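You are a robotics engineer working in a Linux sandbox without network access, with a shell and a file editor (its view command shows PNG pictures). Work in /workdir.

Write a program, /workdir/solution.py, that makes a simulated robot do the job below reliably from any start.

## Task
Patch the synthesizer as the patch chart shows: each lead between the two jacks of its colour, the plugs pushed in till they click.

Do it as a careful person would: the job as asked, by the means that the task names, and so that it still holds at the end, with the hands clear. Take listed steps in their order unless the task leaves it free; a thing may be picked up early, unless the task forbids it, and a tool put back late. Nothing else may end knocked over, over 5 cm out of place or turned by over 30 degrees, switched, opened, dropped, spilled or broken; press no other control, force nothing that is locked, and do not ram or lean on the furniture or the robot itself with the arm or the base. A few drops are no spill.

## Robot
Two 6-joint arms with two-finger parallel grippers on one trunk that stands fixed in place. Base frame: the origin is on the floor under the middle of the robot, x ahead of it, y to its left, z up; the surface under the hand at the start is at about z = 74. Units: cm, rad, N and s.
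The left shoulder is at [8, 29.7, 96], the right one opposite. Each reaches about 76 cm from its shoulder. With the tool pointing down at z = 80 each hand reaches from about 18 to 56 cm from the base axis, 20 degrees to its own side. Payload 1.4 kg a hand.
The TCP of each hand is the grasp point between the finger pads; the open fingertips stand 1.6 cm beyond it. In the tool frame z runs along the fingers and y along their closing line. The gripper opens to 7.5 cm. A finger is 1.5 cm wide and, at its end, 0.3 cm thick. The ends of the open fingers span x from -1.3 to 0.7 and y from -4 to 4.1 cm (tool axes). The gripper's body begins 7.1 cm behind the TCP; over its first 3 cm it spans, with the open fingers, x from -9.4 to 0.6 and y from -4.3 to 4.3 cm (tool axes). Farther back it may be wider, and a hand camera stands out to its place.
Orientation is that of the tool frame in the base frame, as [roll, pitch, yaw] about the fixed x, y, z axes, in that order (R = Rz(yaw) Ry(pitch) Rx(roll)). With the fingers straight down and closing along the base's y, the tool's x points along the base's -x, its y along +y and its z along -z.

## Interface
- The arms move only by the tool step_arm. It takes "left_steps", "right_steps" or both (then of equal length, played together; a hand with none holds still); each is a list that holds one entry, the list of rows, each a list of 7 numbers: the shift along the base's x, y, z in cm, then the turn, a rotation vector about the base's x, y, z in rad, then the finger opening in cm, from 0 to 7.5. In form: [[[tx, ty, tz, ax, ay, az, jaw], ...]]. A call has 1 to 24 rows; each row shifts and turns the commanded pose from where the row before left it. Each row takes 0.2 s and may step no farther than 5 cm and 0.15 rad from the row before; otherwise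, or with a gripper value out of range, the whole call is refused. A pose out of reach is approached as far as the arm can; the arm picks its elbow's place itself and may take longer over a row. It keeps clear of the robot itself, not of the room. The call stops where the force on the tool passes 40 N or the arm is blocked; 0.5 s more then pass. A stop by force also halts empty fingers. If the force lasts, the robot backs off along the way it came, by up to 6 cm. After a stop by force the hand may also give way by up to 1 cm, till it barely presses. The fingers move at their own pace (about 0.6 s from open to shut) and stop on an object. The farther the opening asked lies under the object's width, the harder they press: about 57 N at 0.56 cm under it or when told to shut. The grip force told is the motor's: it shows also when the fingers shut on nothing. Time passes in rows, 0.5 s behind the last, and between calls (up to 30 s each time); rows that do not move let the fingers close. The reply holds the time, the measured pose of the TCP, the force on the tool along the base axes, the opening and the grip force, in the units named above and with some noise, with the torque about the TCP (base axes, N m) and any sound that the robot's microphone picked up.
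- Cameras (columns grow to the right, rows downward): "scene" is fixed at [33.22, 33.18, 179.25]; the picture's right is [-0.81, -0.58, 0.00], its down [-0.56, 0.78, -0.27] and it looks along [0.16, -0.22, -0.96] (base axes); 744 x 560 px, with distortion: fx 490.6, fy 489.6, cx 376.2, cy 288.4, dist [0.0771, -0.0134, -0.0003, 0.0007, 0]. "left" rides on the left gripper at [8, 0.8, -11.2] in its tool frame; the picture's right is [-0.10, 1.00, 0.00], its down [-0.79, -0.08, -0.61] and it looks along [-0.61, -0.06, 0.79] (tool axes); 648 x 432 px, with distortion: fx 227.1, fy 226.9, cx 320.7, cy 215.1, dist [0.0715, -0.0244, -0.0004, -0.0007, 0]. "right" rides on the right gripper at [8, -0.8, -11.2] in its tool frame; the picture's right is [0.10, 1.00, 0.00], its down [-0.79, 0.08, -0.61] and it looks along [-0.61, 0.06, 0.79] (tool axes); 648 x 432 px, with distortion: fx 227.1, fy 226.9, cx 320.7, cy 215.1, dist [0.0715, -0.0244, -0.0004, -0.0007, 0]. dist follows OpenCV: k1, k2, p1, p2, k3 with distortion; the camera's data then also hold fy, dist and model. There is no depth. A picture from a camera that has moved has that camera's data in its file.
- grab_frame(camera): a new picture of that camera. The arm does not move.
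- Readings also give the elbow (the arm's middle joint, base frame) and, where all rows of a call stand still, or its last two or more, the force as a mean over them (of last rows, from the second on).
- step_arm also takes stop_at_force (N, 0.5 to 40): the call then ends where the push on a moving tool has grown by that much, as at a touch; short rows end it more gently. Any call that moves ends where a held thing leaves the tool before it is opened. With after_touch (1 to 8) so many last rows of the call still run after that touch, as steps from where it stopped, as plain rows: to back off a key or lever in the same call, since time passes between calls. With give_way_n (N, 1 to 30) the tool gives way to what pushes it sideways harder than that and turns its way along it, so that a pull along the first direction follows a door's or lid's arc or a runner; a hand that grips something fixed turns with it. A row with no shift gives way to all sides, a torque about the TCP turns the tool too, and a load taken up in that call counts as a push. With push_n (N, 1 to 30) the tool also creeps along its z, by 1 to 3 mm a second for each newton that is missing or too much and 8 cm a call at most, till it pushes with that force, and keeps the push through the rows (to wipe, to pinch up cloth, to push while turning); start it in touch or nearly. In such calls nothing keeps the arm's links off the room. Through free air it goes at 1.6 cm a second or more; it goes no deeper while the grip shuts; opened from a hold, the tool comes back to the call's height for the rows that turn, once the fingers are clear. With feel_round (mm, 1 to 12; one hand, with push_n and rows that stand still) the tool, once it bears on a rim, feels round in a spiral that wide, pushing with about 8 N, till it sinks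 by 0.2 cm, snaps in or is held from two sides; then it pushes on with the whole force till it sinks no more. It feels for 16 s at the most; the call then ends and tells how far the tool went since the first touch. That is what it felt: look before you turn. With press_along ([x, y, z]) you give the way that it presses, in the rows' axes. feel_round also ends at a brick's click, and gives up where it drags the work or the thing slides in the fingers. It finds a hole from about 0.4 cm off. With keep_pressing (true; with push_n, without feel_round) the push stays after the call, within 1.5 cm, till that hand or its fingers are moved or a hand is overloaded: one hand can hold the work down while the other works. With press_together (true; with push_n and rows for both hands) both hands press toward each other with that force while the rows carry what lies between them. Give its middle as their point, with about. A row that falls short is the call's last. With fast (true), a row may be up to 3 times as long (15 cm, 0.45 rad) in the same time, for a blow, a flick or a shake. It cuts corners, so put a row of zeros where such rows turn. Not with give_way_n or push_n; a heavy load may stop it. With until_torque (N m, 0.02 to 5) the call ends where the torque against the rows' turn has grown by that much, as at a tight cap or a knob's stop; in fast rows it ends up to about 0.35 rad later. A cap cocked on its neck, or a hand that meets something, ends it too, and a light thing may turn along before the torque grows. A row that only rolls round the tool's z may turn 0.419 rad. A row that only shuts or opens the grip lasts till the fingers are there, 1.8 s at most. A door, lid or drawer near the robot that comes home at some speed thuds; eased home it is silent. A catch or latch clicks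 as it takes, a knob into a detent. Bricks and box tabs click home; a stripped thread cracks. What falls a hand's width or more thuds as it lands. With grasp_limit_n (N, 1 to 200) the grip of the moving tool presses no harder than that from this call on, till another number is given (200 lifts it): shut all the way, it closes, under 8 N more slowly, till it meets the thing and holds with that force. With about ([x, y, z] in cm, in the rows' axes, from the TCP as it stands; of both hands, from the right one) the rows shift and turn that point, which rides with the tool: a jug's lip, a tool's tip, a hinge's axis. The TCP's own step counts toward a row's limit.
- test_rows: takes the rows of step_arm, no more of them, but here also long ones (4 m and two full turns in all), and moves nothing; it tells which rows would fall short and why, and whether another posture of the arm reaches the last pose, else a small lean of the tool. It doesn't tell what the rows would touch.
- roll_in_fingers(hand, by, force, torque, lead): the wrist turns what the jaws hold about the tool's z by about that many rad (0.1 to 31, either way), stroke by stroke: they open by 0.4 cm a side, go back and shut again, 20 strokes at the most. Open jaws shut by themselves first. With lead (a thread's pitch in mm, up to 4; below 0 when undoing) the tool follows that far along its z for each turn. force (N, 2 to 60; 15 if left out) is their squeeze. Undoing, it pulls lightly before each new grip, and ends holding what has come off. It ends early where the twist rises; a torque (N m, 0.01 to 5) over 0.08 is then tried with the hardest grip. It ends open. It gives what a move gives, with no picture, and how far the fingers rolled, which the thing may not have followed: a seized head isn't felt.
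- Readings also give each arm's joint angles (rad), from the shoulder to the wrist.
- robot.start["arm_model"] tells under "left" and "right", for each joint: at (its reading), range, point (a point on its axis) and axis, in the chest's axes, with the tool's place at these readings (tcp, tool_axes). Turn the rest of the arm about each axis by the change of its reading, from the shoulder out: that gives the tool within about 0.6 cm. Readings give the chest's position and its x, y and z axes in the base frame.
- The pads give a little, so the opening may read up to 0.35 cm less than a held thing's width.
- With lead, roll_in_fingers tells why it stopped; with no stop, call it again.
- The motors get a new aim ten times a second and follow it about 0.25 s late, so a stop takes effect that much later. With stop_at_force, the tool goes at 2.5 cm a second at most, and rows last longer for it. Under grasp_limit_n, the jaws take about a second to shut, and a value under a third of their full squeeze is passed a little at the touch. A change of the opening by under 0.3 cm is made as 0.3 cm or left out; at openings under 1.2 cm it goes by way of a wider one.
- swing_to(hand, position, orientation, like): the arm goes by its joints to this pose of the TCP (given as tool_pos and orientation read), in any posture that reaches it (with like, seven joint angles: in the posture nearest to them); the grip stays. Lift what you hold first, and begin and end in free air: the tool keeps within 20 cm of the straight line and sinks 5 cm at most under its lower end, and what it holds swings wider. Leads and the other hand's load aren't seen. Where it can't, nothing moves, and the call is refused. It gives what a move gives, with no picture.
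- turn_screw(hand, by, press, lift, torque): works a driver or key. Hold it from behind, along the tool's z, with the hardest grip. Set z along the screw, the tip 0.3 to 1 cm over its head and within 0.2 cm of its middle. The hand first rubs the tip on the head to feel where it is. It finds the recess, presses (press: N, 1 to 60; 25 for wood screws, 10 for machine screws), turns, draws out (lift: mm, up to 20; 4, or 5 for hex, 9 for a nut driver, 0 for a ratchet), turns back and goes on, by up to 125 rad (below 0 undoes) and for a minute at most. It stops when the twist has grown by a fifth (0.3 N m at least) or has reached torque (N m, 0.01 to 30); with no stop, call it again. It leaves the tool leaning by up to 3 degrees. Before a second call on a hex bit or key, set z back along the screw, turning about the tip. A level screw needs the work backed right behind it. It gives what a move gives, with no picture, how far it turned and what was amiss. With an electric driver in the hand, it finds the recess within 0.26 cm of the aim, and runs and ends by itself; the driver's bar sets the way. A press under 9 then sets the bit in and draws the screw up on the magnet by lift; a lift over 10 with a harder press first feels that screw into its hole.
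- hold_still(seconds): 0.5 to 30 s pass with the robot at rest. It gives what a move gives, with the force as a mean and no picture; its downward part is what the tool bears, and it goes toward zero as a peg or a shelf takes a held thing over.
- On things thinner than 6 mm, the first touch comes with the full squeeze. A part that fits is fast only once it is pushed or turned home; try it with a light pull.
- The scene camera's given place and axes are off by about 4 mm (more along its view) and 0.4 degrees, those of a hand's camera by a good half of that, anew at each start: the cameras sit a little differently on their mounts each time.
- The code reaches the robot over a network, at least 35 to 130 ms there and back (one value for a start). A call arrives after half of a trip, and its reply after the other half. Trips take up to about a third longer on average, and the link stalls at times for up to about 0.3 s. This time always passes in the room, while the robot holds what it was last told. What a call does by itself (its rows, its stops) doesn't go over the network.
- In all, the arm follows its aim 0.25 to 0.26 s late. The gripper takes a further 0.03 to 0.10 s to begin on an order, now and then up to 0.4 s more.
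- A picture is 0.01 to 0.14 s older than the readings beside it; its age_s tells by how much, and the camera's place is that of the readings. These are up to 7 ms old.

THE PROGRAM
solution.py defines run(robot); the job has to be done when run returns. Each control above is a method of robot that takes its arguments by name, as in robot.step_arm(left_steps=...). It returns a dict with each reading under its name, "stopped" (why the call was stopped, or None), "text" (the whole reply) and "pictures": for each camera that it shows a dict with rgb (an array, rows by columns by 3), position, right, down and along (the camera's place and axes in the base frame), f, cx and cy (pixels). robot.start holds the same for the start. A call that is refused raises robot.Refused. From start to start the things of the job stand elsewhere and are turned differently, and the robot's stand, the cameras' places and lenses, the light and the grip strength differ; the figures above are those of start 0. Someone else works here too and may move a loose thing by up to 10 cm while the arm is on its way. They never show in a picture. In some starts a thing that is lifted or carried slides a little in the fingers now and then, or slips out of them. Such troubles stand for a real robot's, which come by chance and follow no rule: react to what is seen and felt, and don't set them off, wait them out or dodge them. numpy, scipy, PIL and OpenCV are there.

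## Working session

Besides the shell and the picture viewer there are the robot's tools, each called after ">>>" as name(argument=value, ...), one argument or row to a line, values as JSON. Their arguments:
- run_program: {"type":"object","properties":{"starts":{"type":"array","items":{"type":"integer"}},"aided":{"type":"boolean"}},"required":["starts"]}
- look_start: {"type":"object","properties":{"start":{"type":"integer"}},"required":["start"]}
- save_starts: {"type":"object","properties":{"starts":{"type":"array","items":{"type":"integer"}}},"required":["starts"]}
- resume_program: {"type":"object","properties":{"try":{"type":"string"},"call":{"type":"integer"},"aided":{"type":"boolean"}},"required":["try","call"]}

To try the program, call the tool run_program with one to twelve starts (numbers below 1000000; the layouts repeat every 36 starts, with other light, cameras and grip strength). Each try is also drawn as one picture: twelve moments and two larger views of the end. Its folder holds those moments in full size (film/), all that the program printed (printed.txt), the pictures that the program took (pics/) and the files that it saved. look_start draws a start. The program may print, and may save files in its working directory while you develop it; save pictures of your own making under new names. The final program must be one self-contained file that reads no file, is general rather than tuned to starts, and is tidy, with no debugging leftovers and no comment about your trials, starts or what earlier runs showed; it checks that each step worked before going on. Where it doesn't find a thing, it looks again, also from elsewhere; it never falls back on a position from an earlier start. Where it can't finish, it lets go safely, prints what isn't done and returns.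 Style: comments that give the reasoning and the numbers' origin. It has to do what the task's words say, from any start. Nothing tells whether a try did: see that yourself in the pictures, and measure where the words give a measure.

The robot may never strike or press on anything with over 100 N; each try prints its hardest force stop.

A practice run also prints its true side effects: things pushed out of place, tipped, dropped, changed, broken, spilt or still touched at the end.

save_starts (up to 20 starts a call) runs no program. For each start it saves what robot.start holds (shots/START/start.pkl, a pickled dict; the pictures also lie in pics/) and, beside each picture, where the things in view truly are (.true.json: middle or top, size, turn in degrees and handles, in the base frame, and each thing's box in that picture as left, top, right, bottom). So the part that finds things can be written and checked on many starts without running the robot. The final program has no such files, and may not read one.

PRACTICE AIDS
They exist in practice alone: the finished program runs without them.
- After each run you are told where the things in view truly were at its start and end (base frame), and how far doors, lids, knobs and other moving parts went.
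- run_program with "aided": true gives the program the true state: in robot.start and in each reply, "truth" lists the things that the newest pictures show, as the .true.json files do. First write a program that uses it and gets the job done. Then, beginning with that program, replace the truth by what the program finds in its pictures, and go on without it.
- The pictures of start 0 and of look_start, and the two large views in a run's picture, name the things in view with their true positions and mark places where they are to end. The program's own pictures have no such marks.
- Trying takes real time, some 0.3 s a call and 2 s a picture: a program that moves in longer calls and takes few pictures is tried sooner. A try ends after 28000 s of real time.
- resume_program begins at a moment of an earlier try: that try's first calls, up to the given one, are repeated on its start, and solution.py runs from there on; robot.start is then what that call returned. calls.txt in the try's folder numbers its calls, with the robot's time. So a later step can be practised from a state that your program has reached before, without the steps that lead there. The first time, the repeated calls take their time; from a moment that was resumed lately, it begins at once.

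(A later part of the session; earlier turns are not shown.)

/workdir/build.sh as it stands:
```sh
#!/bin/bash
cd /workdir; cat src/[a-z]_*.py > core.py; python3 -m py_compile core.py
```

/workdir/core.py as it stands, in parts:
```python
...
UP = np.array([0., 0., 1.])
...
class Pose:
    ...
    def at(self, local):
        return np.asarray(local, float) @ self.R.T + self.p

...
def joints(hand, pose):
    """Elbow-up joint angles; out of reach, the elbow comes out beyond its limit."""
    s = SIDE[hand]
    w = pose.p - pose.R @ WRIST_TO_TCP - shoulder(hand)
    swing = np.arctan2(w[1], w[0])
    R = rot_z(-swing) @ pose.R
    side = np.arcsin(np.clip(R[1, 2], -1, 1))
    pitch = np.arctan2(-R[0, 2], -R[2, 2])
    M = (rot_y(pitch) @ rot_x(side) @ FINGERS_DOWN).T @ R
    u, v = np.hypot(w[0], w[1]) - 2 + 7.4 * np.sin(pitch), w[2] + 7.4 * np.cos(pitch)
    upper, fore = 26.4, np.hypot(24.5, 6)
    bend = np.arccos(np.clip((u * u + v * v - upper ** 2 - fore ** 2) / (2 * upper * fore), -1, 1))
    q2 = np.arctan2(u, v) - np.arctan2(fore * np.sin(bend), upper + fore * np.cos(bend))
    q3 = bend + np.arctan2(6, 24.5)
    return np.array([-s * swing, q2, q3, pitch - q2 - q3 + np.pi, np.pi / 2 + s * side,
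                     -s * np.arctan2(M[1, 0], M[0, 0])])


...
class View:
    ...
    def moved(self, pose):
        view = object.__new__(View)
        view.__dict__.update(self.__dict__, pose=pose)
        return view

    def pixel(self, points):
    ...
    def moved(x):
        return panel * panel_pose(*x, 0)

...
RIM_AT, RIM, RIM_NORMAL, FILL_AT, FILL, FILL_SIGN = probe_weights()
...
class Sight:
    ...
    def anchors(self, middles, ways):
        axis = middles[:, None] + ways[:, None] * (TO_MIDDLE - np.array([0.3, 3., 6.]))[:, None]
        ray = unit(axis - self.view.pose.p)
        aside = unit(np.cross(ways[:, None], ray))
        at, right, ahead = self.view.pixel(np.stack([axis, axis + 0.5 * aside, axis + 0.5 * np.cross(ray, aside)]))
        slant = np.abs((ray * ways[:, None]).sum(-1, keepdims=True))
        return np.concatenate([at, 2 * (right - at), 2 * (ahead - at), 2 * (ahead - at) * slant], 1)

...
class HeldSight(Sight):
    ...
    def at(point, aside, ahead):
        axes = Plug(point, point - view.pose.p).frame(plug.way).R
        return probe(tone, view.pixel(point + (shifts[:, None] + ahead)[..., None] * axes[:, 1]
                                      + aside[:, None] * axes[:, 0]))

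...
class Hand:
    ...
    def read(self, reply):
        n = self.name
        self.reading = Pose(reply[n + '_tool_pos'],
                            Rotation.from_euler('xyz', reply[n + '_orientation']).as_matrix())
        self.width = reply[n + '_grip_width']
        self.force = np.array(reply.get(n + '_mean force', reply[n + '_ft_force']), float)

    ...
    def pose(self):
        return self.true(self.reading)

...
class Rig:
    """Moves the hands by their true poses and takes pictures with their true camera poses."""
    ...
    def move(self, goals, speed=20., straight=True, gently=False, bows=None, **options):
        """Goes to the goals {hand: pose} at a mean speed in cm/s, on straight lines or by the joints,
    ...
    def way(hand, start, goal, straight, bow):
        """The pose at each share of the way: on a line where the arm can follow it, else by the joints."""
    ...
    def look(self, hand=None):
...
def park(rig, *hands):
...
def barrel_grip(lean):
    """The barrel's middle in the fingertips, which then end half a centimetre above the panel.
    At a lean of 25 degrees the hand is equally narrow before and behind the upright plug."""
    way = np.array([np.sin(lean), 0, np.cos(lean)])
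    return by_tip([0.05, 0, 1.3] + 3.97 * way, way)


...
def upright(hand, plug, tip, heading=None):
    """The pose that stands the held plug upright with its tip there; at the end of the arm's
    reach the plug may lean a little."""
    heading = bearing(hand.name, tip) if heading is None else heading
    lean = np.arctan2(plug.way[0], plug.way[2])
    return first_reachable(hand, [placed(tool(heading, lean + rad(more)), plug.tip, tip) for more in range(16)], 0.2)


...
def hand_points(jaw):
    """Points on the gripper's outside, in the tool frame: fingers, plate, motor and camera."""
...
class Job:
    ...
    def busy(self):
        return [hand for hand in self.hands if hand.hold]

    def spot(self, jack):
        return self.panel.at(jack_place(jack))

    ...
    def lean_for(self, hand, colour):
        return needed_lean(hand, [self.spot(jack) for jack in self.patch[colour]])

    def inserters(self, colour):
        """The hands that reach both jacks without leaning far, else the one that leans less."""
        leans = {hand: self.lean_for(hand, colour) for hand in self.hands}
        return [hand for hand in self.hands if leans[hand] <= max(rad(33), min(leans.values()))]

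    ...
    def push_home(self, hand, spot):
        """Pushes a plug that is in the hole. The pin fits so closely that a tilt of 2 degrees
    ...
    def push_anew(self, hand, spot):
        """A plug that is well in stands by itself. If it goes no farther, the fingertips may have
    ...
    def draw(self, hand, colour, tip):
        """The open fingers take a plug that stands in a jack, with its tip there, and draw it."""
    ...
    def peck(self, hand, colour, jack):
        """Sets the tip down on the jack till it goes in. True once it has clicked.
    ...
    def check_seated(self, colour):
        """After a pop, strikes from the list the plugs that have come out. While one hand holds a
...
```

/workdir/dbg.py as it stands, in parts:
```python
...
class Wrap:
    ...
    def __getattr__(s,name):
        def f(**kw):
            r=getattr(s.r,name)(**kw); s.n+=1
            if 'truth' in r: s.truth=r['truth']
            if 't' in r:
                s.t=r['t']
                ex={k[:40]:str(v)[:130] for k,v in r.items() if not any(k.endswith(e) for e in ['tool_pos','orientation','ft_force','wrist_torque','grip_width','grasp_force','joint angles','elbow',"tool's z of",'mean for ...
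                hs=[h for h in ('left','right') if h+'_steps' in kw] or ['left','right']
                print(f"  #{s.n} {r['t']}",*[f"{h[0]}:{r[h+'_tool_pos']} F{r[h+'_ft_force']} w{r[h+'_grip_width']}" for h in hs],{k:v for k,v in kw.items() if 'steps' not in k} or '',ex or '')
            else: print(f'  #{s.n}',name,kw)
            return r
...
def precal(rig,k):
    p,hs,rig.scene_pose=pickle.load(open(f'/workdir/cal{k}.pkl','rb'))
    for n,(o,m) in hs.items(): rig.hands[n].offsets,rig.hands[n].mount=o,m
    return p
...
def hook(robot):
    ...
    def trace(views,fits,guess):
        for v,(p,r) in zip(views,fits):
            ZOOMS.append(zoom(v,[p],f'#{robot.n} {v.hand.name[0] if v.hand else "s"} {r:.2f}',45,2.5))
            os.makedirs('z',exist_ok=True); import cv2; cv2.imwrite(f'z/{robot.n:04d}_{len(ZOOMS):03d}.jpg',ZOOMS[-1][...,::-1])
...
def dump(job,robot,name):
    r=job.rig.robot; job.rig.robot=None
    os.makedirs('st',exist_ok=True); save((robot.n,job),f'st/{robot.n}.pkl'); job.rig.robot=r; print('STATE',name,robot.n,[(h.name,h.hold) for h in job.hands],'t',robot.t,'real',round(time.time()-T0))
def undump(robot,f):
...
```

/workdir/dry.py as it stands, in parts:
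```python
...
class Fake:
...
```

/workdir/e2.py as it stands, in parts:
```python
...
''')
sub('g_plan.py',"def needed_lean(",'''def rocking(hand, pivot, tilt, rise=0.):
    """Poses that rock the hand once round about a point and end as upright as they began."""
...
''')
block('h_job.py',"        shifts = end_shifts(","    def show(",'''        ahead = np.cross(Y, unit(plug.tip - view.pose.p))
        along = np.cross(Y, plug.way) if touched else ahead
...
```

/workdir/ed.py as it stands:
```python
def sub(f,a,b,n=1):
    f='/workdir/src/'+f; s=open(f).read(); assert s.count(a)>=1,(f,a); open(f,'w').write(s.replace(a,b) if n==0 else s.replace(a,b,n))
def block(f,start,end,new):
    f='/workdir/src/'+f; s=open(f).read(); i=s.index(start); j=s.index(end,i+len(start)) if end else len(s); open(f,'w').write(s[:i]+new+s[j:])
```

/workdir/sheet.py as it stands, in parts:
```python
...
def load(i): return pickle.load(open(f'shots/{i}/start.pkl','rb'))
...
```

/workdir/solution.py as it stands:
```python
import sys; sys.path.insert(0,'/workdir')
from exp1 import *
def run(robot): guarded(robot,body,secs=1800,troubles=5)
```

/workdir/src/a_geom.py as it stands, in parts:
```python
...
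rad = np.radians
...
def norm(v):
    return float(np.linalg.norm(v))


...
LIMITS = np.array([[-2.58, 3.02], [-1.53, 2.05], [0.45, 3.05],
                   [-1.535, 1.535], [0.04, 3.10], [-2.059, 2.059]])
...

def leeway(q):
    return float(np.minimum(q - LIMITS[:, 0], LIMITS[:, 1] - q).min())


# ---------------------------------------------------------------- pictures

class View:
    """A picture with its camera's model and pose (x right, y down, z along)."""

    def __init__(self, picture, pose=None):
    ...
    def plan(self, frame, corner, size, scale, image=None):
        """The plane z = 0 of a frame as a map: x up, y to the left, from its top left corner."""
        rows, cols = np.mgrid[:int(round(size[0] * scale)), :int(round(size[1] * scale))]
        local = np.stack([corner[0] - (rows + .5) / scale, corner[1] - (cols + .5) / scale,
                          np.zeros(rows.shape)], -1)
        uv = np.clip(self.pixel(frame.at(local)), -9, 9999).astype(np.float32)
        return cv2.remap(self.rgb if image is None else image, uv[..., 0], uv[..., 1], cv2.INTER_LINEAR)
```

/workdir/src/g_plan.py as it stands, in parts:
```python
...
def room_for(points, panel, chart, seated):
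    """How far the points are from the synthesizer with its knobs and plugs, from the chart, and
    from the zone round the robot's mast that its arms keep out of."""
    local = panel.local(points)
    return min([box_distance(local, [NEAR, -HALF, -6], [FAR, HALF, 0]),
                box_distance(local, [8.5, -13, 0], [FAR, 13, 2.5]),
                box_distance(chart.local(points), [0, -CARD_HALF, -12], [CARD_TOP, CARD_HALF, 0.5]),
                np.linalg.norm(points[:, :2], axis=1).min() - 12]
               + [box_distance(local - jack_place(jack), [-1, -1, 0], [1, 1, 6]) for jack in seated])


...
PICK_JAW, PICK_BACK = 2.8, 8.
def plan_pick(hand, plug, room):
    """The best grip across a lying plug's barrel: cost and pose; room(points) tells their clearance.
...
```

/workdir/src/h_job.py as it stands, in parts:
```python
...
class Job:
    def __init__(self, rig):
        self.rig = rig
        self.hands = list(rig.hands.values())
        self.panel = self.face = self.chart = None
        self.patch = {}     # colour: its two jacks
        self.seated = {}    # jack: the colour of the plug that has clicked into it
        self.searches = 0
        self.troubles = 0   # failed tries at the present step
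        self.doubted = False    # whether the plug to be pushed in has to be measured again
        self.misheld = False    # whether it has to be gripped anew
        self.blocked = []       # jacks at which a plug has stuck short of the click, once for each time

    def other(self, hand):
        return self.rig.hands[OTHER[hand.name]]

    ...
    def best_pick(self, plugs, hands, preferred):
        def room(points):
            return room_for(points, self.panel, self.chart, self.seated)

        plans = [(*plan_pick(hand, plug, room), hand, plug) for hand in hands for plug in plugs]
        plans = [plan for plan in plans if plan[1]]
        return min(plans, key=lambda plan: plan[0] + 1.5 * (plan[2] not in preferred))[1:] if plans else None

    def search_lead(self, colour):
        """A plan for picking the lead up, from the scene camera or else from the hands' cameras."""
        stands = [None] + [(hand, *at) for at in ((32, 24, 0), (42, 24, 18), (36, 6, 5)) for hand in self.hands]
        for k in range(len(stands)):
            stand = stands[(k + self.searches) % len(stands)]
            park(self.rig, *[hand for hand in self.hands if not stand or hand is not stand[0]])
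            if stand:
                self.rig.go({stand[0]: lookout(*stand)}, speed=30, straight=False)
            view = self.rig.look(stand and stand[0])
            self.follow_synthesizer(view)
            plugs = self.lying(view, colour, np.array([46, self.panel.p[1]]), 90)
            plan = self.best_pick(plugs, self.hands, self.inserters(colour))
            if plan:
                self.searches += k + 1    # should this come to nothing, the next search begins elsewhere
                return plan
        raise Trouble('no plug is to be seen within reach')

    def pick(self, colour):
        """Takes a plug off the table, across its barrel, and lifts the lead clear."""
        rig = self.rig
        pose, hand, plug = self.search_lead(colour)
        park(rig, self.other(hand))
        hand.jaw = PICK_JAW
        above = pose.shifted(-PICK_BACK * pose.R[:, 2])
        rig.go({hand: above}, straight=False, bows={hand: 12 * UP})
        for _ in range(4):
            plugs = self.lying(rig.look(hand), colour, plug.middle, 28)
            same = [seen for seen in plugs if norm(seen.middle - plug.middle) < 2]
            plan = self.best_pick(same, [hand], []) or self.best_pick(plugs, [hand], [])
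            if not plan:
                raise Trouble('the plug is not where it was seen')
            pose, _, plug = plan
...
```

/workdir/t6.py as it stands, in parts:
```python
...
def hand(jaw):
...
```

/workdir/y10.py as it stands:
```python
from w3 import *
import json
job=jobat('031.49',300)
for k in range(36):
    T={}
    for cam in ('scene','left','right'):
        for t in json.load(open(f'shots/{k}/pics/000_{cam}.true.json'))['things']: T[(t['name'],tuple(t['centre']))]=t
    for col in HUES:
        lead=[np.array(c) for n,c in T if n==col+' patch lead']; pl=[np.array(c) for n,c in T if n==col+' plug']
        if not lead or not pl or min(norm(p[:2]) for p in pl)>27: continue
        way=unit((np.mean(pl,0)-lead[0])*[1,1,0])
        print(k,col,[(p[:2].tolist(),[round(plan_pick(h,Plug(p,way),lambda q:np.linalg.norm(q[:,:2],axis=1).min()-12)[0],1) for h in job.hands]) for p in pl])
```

```bash
cd /workdir && cat > e3.py <<'E'
from ed import *
block('a_geom.py',"def leeway(q):","# -----",'''def leeway(q):
    """How far the joints are from their ends, in rad. The robot also keeps its elbows 18 cm from
    its mast; 8 cm more than that count as 1 rad."""
    out = 2 + 26.4 * np.sin(q[1])
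    mast = np.hypot(6 + out * np.cos(q[0]), 30 - out * np.sin(q[0]))
    return float(min(np.minimum(q - LIMITS[:, 0], LIMITS[:, 1] - q).min(), (mast - 18) / 8))


''')
sub('g_plan.py','''from the chart, and
    from the zone round the robot's mast that its arms keep out of."""''','''from the chart and
    from the foot of the robot's mast."""''')
sub('g_plan.py',"axis=1).min() - 12]","axis=1).min() - 9]")
sub('h_job.py',"        self.searches = 0\n        self.troubles","        self.searches = 0\n        self.missed = []    # (hand, place) of the picks that have come to nothing\n        self.troubles")
block('h_job.py',"        plans = [(*plan_pick(hand","    def search_lead",'''        def cost(plan):
            misses = sum(hand is plan[2] and norm(place - plan[3].middle) < 2 for hand, place in self.missed)
            return plan[0] + 1.5 * (plan[2] not in preferred) + 2 * misses

        plans = [(*plan_pick(hand, plug, room), hand, plug) for hand in hands for plug in plugs]
        plans = [plan for plan in plans if plan[1]]
        return min(plans, key=cost)[1:] if plans else None

''')
sub('h_job.py',"        park(rig, self.other(hand))\n        hand.jaw = PICK_JAW\n","        self.missed.append((hand, plug.middle))\n        park(rig, self.other(hand))\n        hand.jaw = PICK_JAW\n")
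sub('h_job.py',"        self.searches = 0\n        self.back_off","        self.searches, self.missed = 0, []\n        self.back_off")
E
python3 e3.py && ./build.sh && sed -i 's/min()-12/min()-9/' y10.py && sed -i "s/^job=jobat('031.49',300)/job=jobat('031.49',300)/" y10.py && python3 y10.py && cat z14.py | head -60
```

```text
1 blue [([25.4, -4.5], [0.0, 0.0]), ([29.1, -6.3], [0.0, 0.0])]
10 blue [([24.0, 11.2], [0.0, 1.6]), ([28.2, 11.3], [0.0, 0.5])]
13 blue [([18.7, 6.0], [0.0, 1.2]), ([22.4, 4.0], [0.0, 0.2])]
17 yellow [([22.1, 5.5], [0.0, 0.6]), ([26.3, 5.0], [0.0, 0.1])]
21 blue [([21.1, -1.3], [0.0, 0.1]), ([25.3, -1.3], [0.0, 0.0])]
25 blue [([21.1, 5.5], [0.0, 1.0]), ([25.3, 5.8], [0.0, 0.5])]
30 yellow [([24.6, 1.5], [0.0, 0.0]), ([28.6, 0.0], [0.0, 0.0])]
from dry import *
import core
from scipy.spatial import cKDTree
core.log=lambda *a:None
def dense(jaw):
    P=[]
    for side in (1,-1):
        c=finger_corners(jaw,side)
        for t in np.linspace(0,1,17):
            q=c[:4]+(c[4:]-c[:4])*t
            for u in np.linspace(0,1,7):
                for w in (0,1): P.append((q[0]*(1-u)+q[2]*u)*(1-w)+(q[1]*(1-u)+q[3]*u)*w)
    return np.vstack([P,hand_points(jaw)])
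for k in (3,5,8):
  r=Fake(k); rig=Rig(r); job=Job(rig); job.panel=precal(rig,k); job.face=pickle.load(open(f'data/{k}_face.pkl','rb'))
  job.patch=dict(red=[(0,0),(1,2)],yellow=[(0,1),(3,0)],green=[(0,2),(2,2)],blue=[(1,1),(4,1)],pink=[(1,0),(2,0)],purple=[(2,1),(4,0)],orange=[(3,1),(5,2)],white=[(5,0),(4,2)])
  r.grab_frame=lambda camera:{'pictures':r.start['pictures']}; r.hold_still=lambda seconds:r.state
  job.shown=lambda hand,colour,views:hand.plug.under(hand.pose)
  def shut(hand,plug): hand.jaw=0.6; hand.plug,hand.hold=flat(plug.under(hand.pose.inverse())),'pin'
  job.shut_on_pin=shut
  for colour in ('green','orange','white','pink'):
    for A in job.inserters(colour):
      B=job.other(A); park(rig); job.seated={job.patch[colour][0]:colour}; A.hold,A.plug,B.hold,A.jaw='barrel',barrel_grip(job.lean_for(A,colour)),None,1.4
      rig.move({A:upright(A,A.plug,job.spot(job.patch[colour][1])+9*UP),B:waiting(B)},straight=False)
      gaps=[]; low=[]; send=rig.send
      def spy(paths,**o):
          n=len(next(iter(paths.values()))); g=9
          for i in range(n):
              pts=[(paths[h][i] if h in paths else h.pose).at(dense(h.jaw)) for h in (A,B)]
              g=min(g,cKDTree(pts[0]).query(pts[1])[0].min()); low.append(min(p[:,2].min() for p in pts))
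          gaps.append(round(float(g),1)); return send(paths,**o)
      rig.send=spy
      try: job.take_back(A,colour); job.offered=lambda s,h:h.plug.under(h.pose); job.take(A,colour)
      except Trouble as e: gaps.append(str(e))
      rig.send=send; print(k,colour,A.name,round(np.degrees(job.lean_for(A,colour))),gaps,round(min(low),1))
```

```bash
cd /workdir && cat dry.py; cat > z15.py <<'E'
from dry import *
import core
core.log=lambda *a:None
patch=dict(red=[(0,0),(1,2)],yellow=[(0,1),(3,0)],green=[(0,2),(2,2)],blue=[(1,1),(4,1)],pink=[(1,0),(2,0)],purple=[(2,1),(4,0)],orange=[(3,1),(5,2)],white=[(5,0),(4,2)])
for k in range(12):
  r=Fake(k); rig=Rig(r); job=Job(rig); job.panel=precal(rig,k); job.face=pickle.load(open(f'data/{k}_face.pkl','rb')); job.patch=patch
  r.grab_frame=lambda camera:{'pictures':r.start['pictures']}; r.hold_still=lambda seconds:r.state
  print(k,job.panel.p,[''.join(h.name[0]+str(round(np.degrees(job.lean_for(h,c)))) for h in job.inserters(c)) for c in patch])
  low=[];lee=[]
  send=rig.send
  def spy(paths,**o):
      for h,path in paths.items():
          low.extend(p.at(hand_points(3))[:,2].min() for p in path); lee.extend(h.leeway(p) for p in path)
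      return send(paths,**o)
  for c in patch:
    for h in job.inserters(c):
      park(rig); g=barrel_grip(job.lean_for(h,c)); rig.move({h:upright(h,g,job.spot(patch[c][0])+13*UP)},straight=False)
      rig.send=spy; park(rig); rig.send=send
  print('  park low',round(min(low),1),'leeway',round(min(lee),2))
h=job.hands[0]; h.hold,h.plug,h.jaw='barrel',barrel_grip(rad(25)),1.3
def pv(hand):
    v=rig.look(hand); v.tool=hand.pose; return v.moved(hand.pose*hand.mount)
job.panel_view=pv; job.check_holds=lambda:None
rig.move({h:upright(h,h.plug,job.spot((1,1))+9*UP)},straight=False)
print(job.peck(h,'blue',(1,1)), job.push_home(h,job.spot((1,1))), job.push_anew(h,job.spot((1,1)))); job.draw(h,'blue',job.spot((1,1))-2*UP); print(h.pose.at(h.plug.tip)-job.spot((1,1)))
E
python3 z15.py
```

```text
# kinematic check of parking etc. without the simulator
from dbg import *
from core import *
from scipy.spatial.transform import Rotation as Ro
class Fake:
    def __init__(s,k):
        s.start=pickle.load(open(f'shots/{k}/start.pkl','rb')); s.state={k:v for k,v in s.start.items() if k!='pictures'}; s.state['stopped']=None; s.t=0; s.trail=[]
    def step_arm(s,**kw):
        for n in ('left','right'):
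            if n+'_steps' in kw:
                p=Pose(s.state[n+'_tool_pos'],Ro.from_euler('xyz',s.state[n+'_orientation']).as_matrix())
                for r in kw[n+'_steps'][0]:
                    p=p.nudged(np.array(r[:6])); s.trail.append((n,p))
                    if leeway(joints(n,p))<-0.005: print('LIMIT',n,p.p,joints(n,p))
                s.state[n+'_tool_pos']=p.p; s.state[n+'_orientation']=Ro.from_matrix(p.R).as_euler('xyz'); rows=len(kw[n+'_steps'][0])
        s.t+=0.2*rows+0.6
        return s.state
if __name__=='__main__':
    r=Fake(0); rig=Rig(r); precal(rig,0); park(rig); print(r.t,[p.p.round() for n,p in r.trail if n=='right'][::2]); r.trail=[]
    R=rig.hands['right']; rig.go({R:Pose([42,-23,84],tool(2,0))},straight=False,bows={R:12*UP}); print(r.t,[p.p.round() for n,p in r.trail if n=='right'][::2])
0 [46.16  0.68 79.24] ['l25', 'l25r33', 'l25r28', 'l25r26', 'l25r31', 'l28r25', 'l25r25', 'l33r25']
  park low 95.8 leeway 0.22
1 [ 42.46 -17.87  78.9 ] ['l25r25', 'r25', 'l27r25', 'r25', 'r25', 'r25', 'r25', 'r25']
  park low 95.6 leeway 0.25
2 [41.62 -0.93 78.86] ['l25r27', 'l25r25', 'l25r25', 'l25r25', 'l25r25', 'l25r25', 'l25r25', 'l31r25']
  park low 95.5 leeway 0.22
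3 [47.02 -1.34 78.99] ['l25', 'l27r27', 'l25r25', 'l28r25', 'l25r29', 'r25', 'l30r25', 'r25']
  park low 95.6 leeway 0.23
4 [45.25 -4.57 78.95] ['l25r26', 'l28r25', 'l25r25', 'l30r25', 'l25r25', 'r25', 'l33r25', 'r25']
  park low 95.6 leeway 0.25
5 [50.25  4.47 79.09] ['l25', 'l26', 'l25', 'l25', 'l25', 'l31r30', 'l25r25', 'r25']
  park low 95.7 leeway 0.23
6 [44.39 -2.45 79.17] ['l25r30', 'l25r25', 'l25r25', 'l25r25', 'l25r25', 'l30r25', 'l25r25', 'r25']
  park low 95.8 leeway 0.22
7 [38.2  -2.28 79.14] ['l25r25', 'l25r25', 'l25r25', 'l25r25', 'l25r25', 'l25r25', 'l25r25', 'l28r25']
  park low 95.8 leeway 0.23
8 [47.6  -5.36 78.92] ['l25r28', 'l33r25', 'l25r25', 'r25', 'l26r25', 'r25', 'r25', 'r25']
  park low 95.6 leeway 0.23
9 [39.45  5.45 79.08] ['l25', 'l25r30', 'l25r26', 'l25r25', 'l25r28', 'l25r25', 'l25r25', 'l25r25']
  park low 95.7 leeway 0.22
10 [ 44.07 -10.3   79.02] ['l25r25', 'r25', 'l25r25', 'r25', 'l28r25', 'r25', 'r25', 'r25']
  park low 95.7 leeway 0.27
11 [44.04  4.85 79.09] ['l25', 'l25', 'l25r29', 'l25r27', 'l25r33', 'l25r25', 'l25r25', 'l26r25']
  park low 95.7 leeway 0.23
False False False
[-0. -0.  4.]
```

```bash
cd /workdir && cat > harness.py <<'E'


# ---- development harness
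import sys,os,pickle,types,traceback
np.set_printoptions(precision=2,suppress=True,linewidth=170)
_m=types.ModuleType('core'); _m.__dict__.update(globals()); sys.modules['core']=_m
for _c in (Pose,View,Hand,Rig,Plug,Job): _c.__module__='core'
T0=time.time()
class Wrap:
    def __init__(s,robot):
        s.r=robot; s.start=robot.start; s.Refused=robot.Refused; s.n=0; s.t=0; sys.stdout=open('log.txt','w',buffering=1)
    def __getattr__(s,name):
        def f(**kw):
            r=getattr(s.r,name)(**kw); s.n+=1
            if 't' in r:
                s.t=r['t']
                ex={k[:40]:str(v)[:130] for k,v in r.items() if not any(k.endswith(e) for e in ['tool_pos','orientation','ft_force','wrist_torque','grip_width','grasp_force','joint angles','elbow',"tool's z of",'mean force']) and k not in ('text','t','pictures','truth','chest position','chest axes','stops so far') and v is not None}
                hs=[h for h in ('left','right') if h+'_steps' in kw] or ['left','right']
                print(f"  #{s.n} {r['t']}",*[f"{h[0]}:{r[h+'_tool_pos']} F{r[h+'_ft_force']} w{r[h+'_grip_width']}" for h in hs],{k:v for k,v in kw.items() if 'steps' not in k} or '',ex or '')
            else: print(f'  #{s.n}',name,kw,r.get('heard',''))
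            return r
        return f
class Stop(Exception): pass
def say(*a): print(*a,file=sys.__stdout__); print(*a)
_run=run
def run(robot):
    global mark,trace
    robot=Wrap(robot); jobs=[]; count=[0]; os.makedirs('z',exist_ok=True); os.makedirs('st',exist_ok=True)
    def trace(views,fits,guess):
        for v,(p,r) in zip(views,fits):
            half,k=45,2.5; c=np.clip(v.pixel(p.middle+p.way*0.9),half,np.array(v.rgb.shape[1::-1])-half).astype(int)-half
            im=cv2.resize(v.rgb[c[1]:c[1]+2*half,c[0]:c[0]+2*half],None,fx=k,fy=k,interpolation=cv2.INTER_CUBIC)
            s=object.__new__(Sight); s.view=v
            for u in (RIM@s.anchors(p.middle[None],p.way[None]))[0]: cv2.circle(im,tuple(int(round(x)) for x in np.clip(((u-c+.5)*k-.5)*16,-9999,99999)),14,(0,255,255),-1,cv2.LINE_AA,4)
            cv2.putText(im,f'#{robot.n} {v.hand.name[0] if v.hand else "s"} {r:.2f}',(3,12),0,0.42,(255,255,0),1); count[0]+=1
            cv2.imwrite(f'z/{robot.n:04d}_{count[0]:03d}.jpg',im[...,::-1])
    def dump(job,name):
        r=job.rig.robot; job.rig.robot=None
        try: pickle.dump((robot.n,job),open(f'st/{robot.n}.pkl','wb'))
        except Exception as e: print('nodump',e)
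        job.rig.robot=r; print('STATE',name,robot.n,[(h.name,h.hold) for h in job.hands],'t',robot.t,'real',round(time.time()-T0))
    def mark(job,c):
        jobs[:]=[job]; dump(job,c)
        if time.time()-T0>5600: raise Stop('time')
    try:
        try: _run(robot)
        except Stop as e: say('gave up',e)
        if jobs:
            job=jobs[0]; n=len(job.seated); dump(job,'end')
            if not job.busy(): job.check_seated(None); park(job.rig)
            job.rig.look(); say('done',robot.t,round(time.time()-T0),n,len(job.seated))
    except Exception: print(traceback.format_exc()); say('CRASH',traceback.format_exc()[-200:])
E
cat > mkdev.sh <<'E'
#!/bin/bash
cd /workdir; ./build.sh; cat core.py harness.py > solution.py; python3 -m py_compile solution.py; python3 -m pyflakes core.py 2>/dev/null
E
chmod +x mkdev.sh; ./mkdev.sh; mkdir -p /tmp/t && cd /tmp/t && python3 - <<'E'
src=open('/workdir/solution.py').read(); g={'__name__':'solution'}; exec(src,g)
import pickle,types
r=types.SimpleNamespace(start=pickle.load(open('/workdir/shots/0/start.pkl','rb')))
j=g['Job'](g['Rig'](r)); j.rig.robot=None; print(len(pickle.dumps(j)))
E
cd /workdir; cp -r src old/src_033
```

```text
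1969
```

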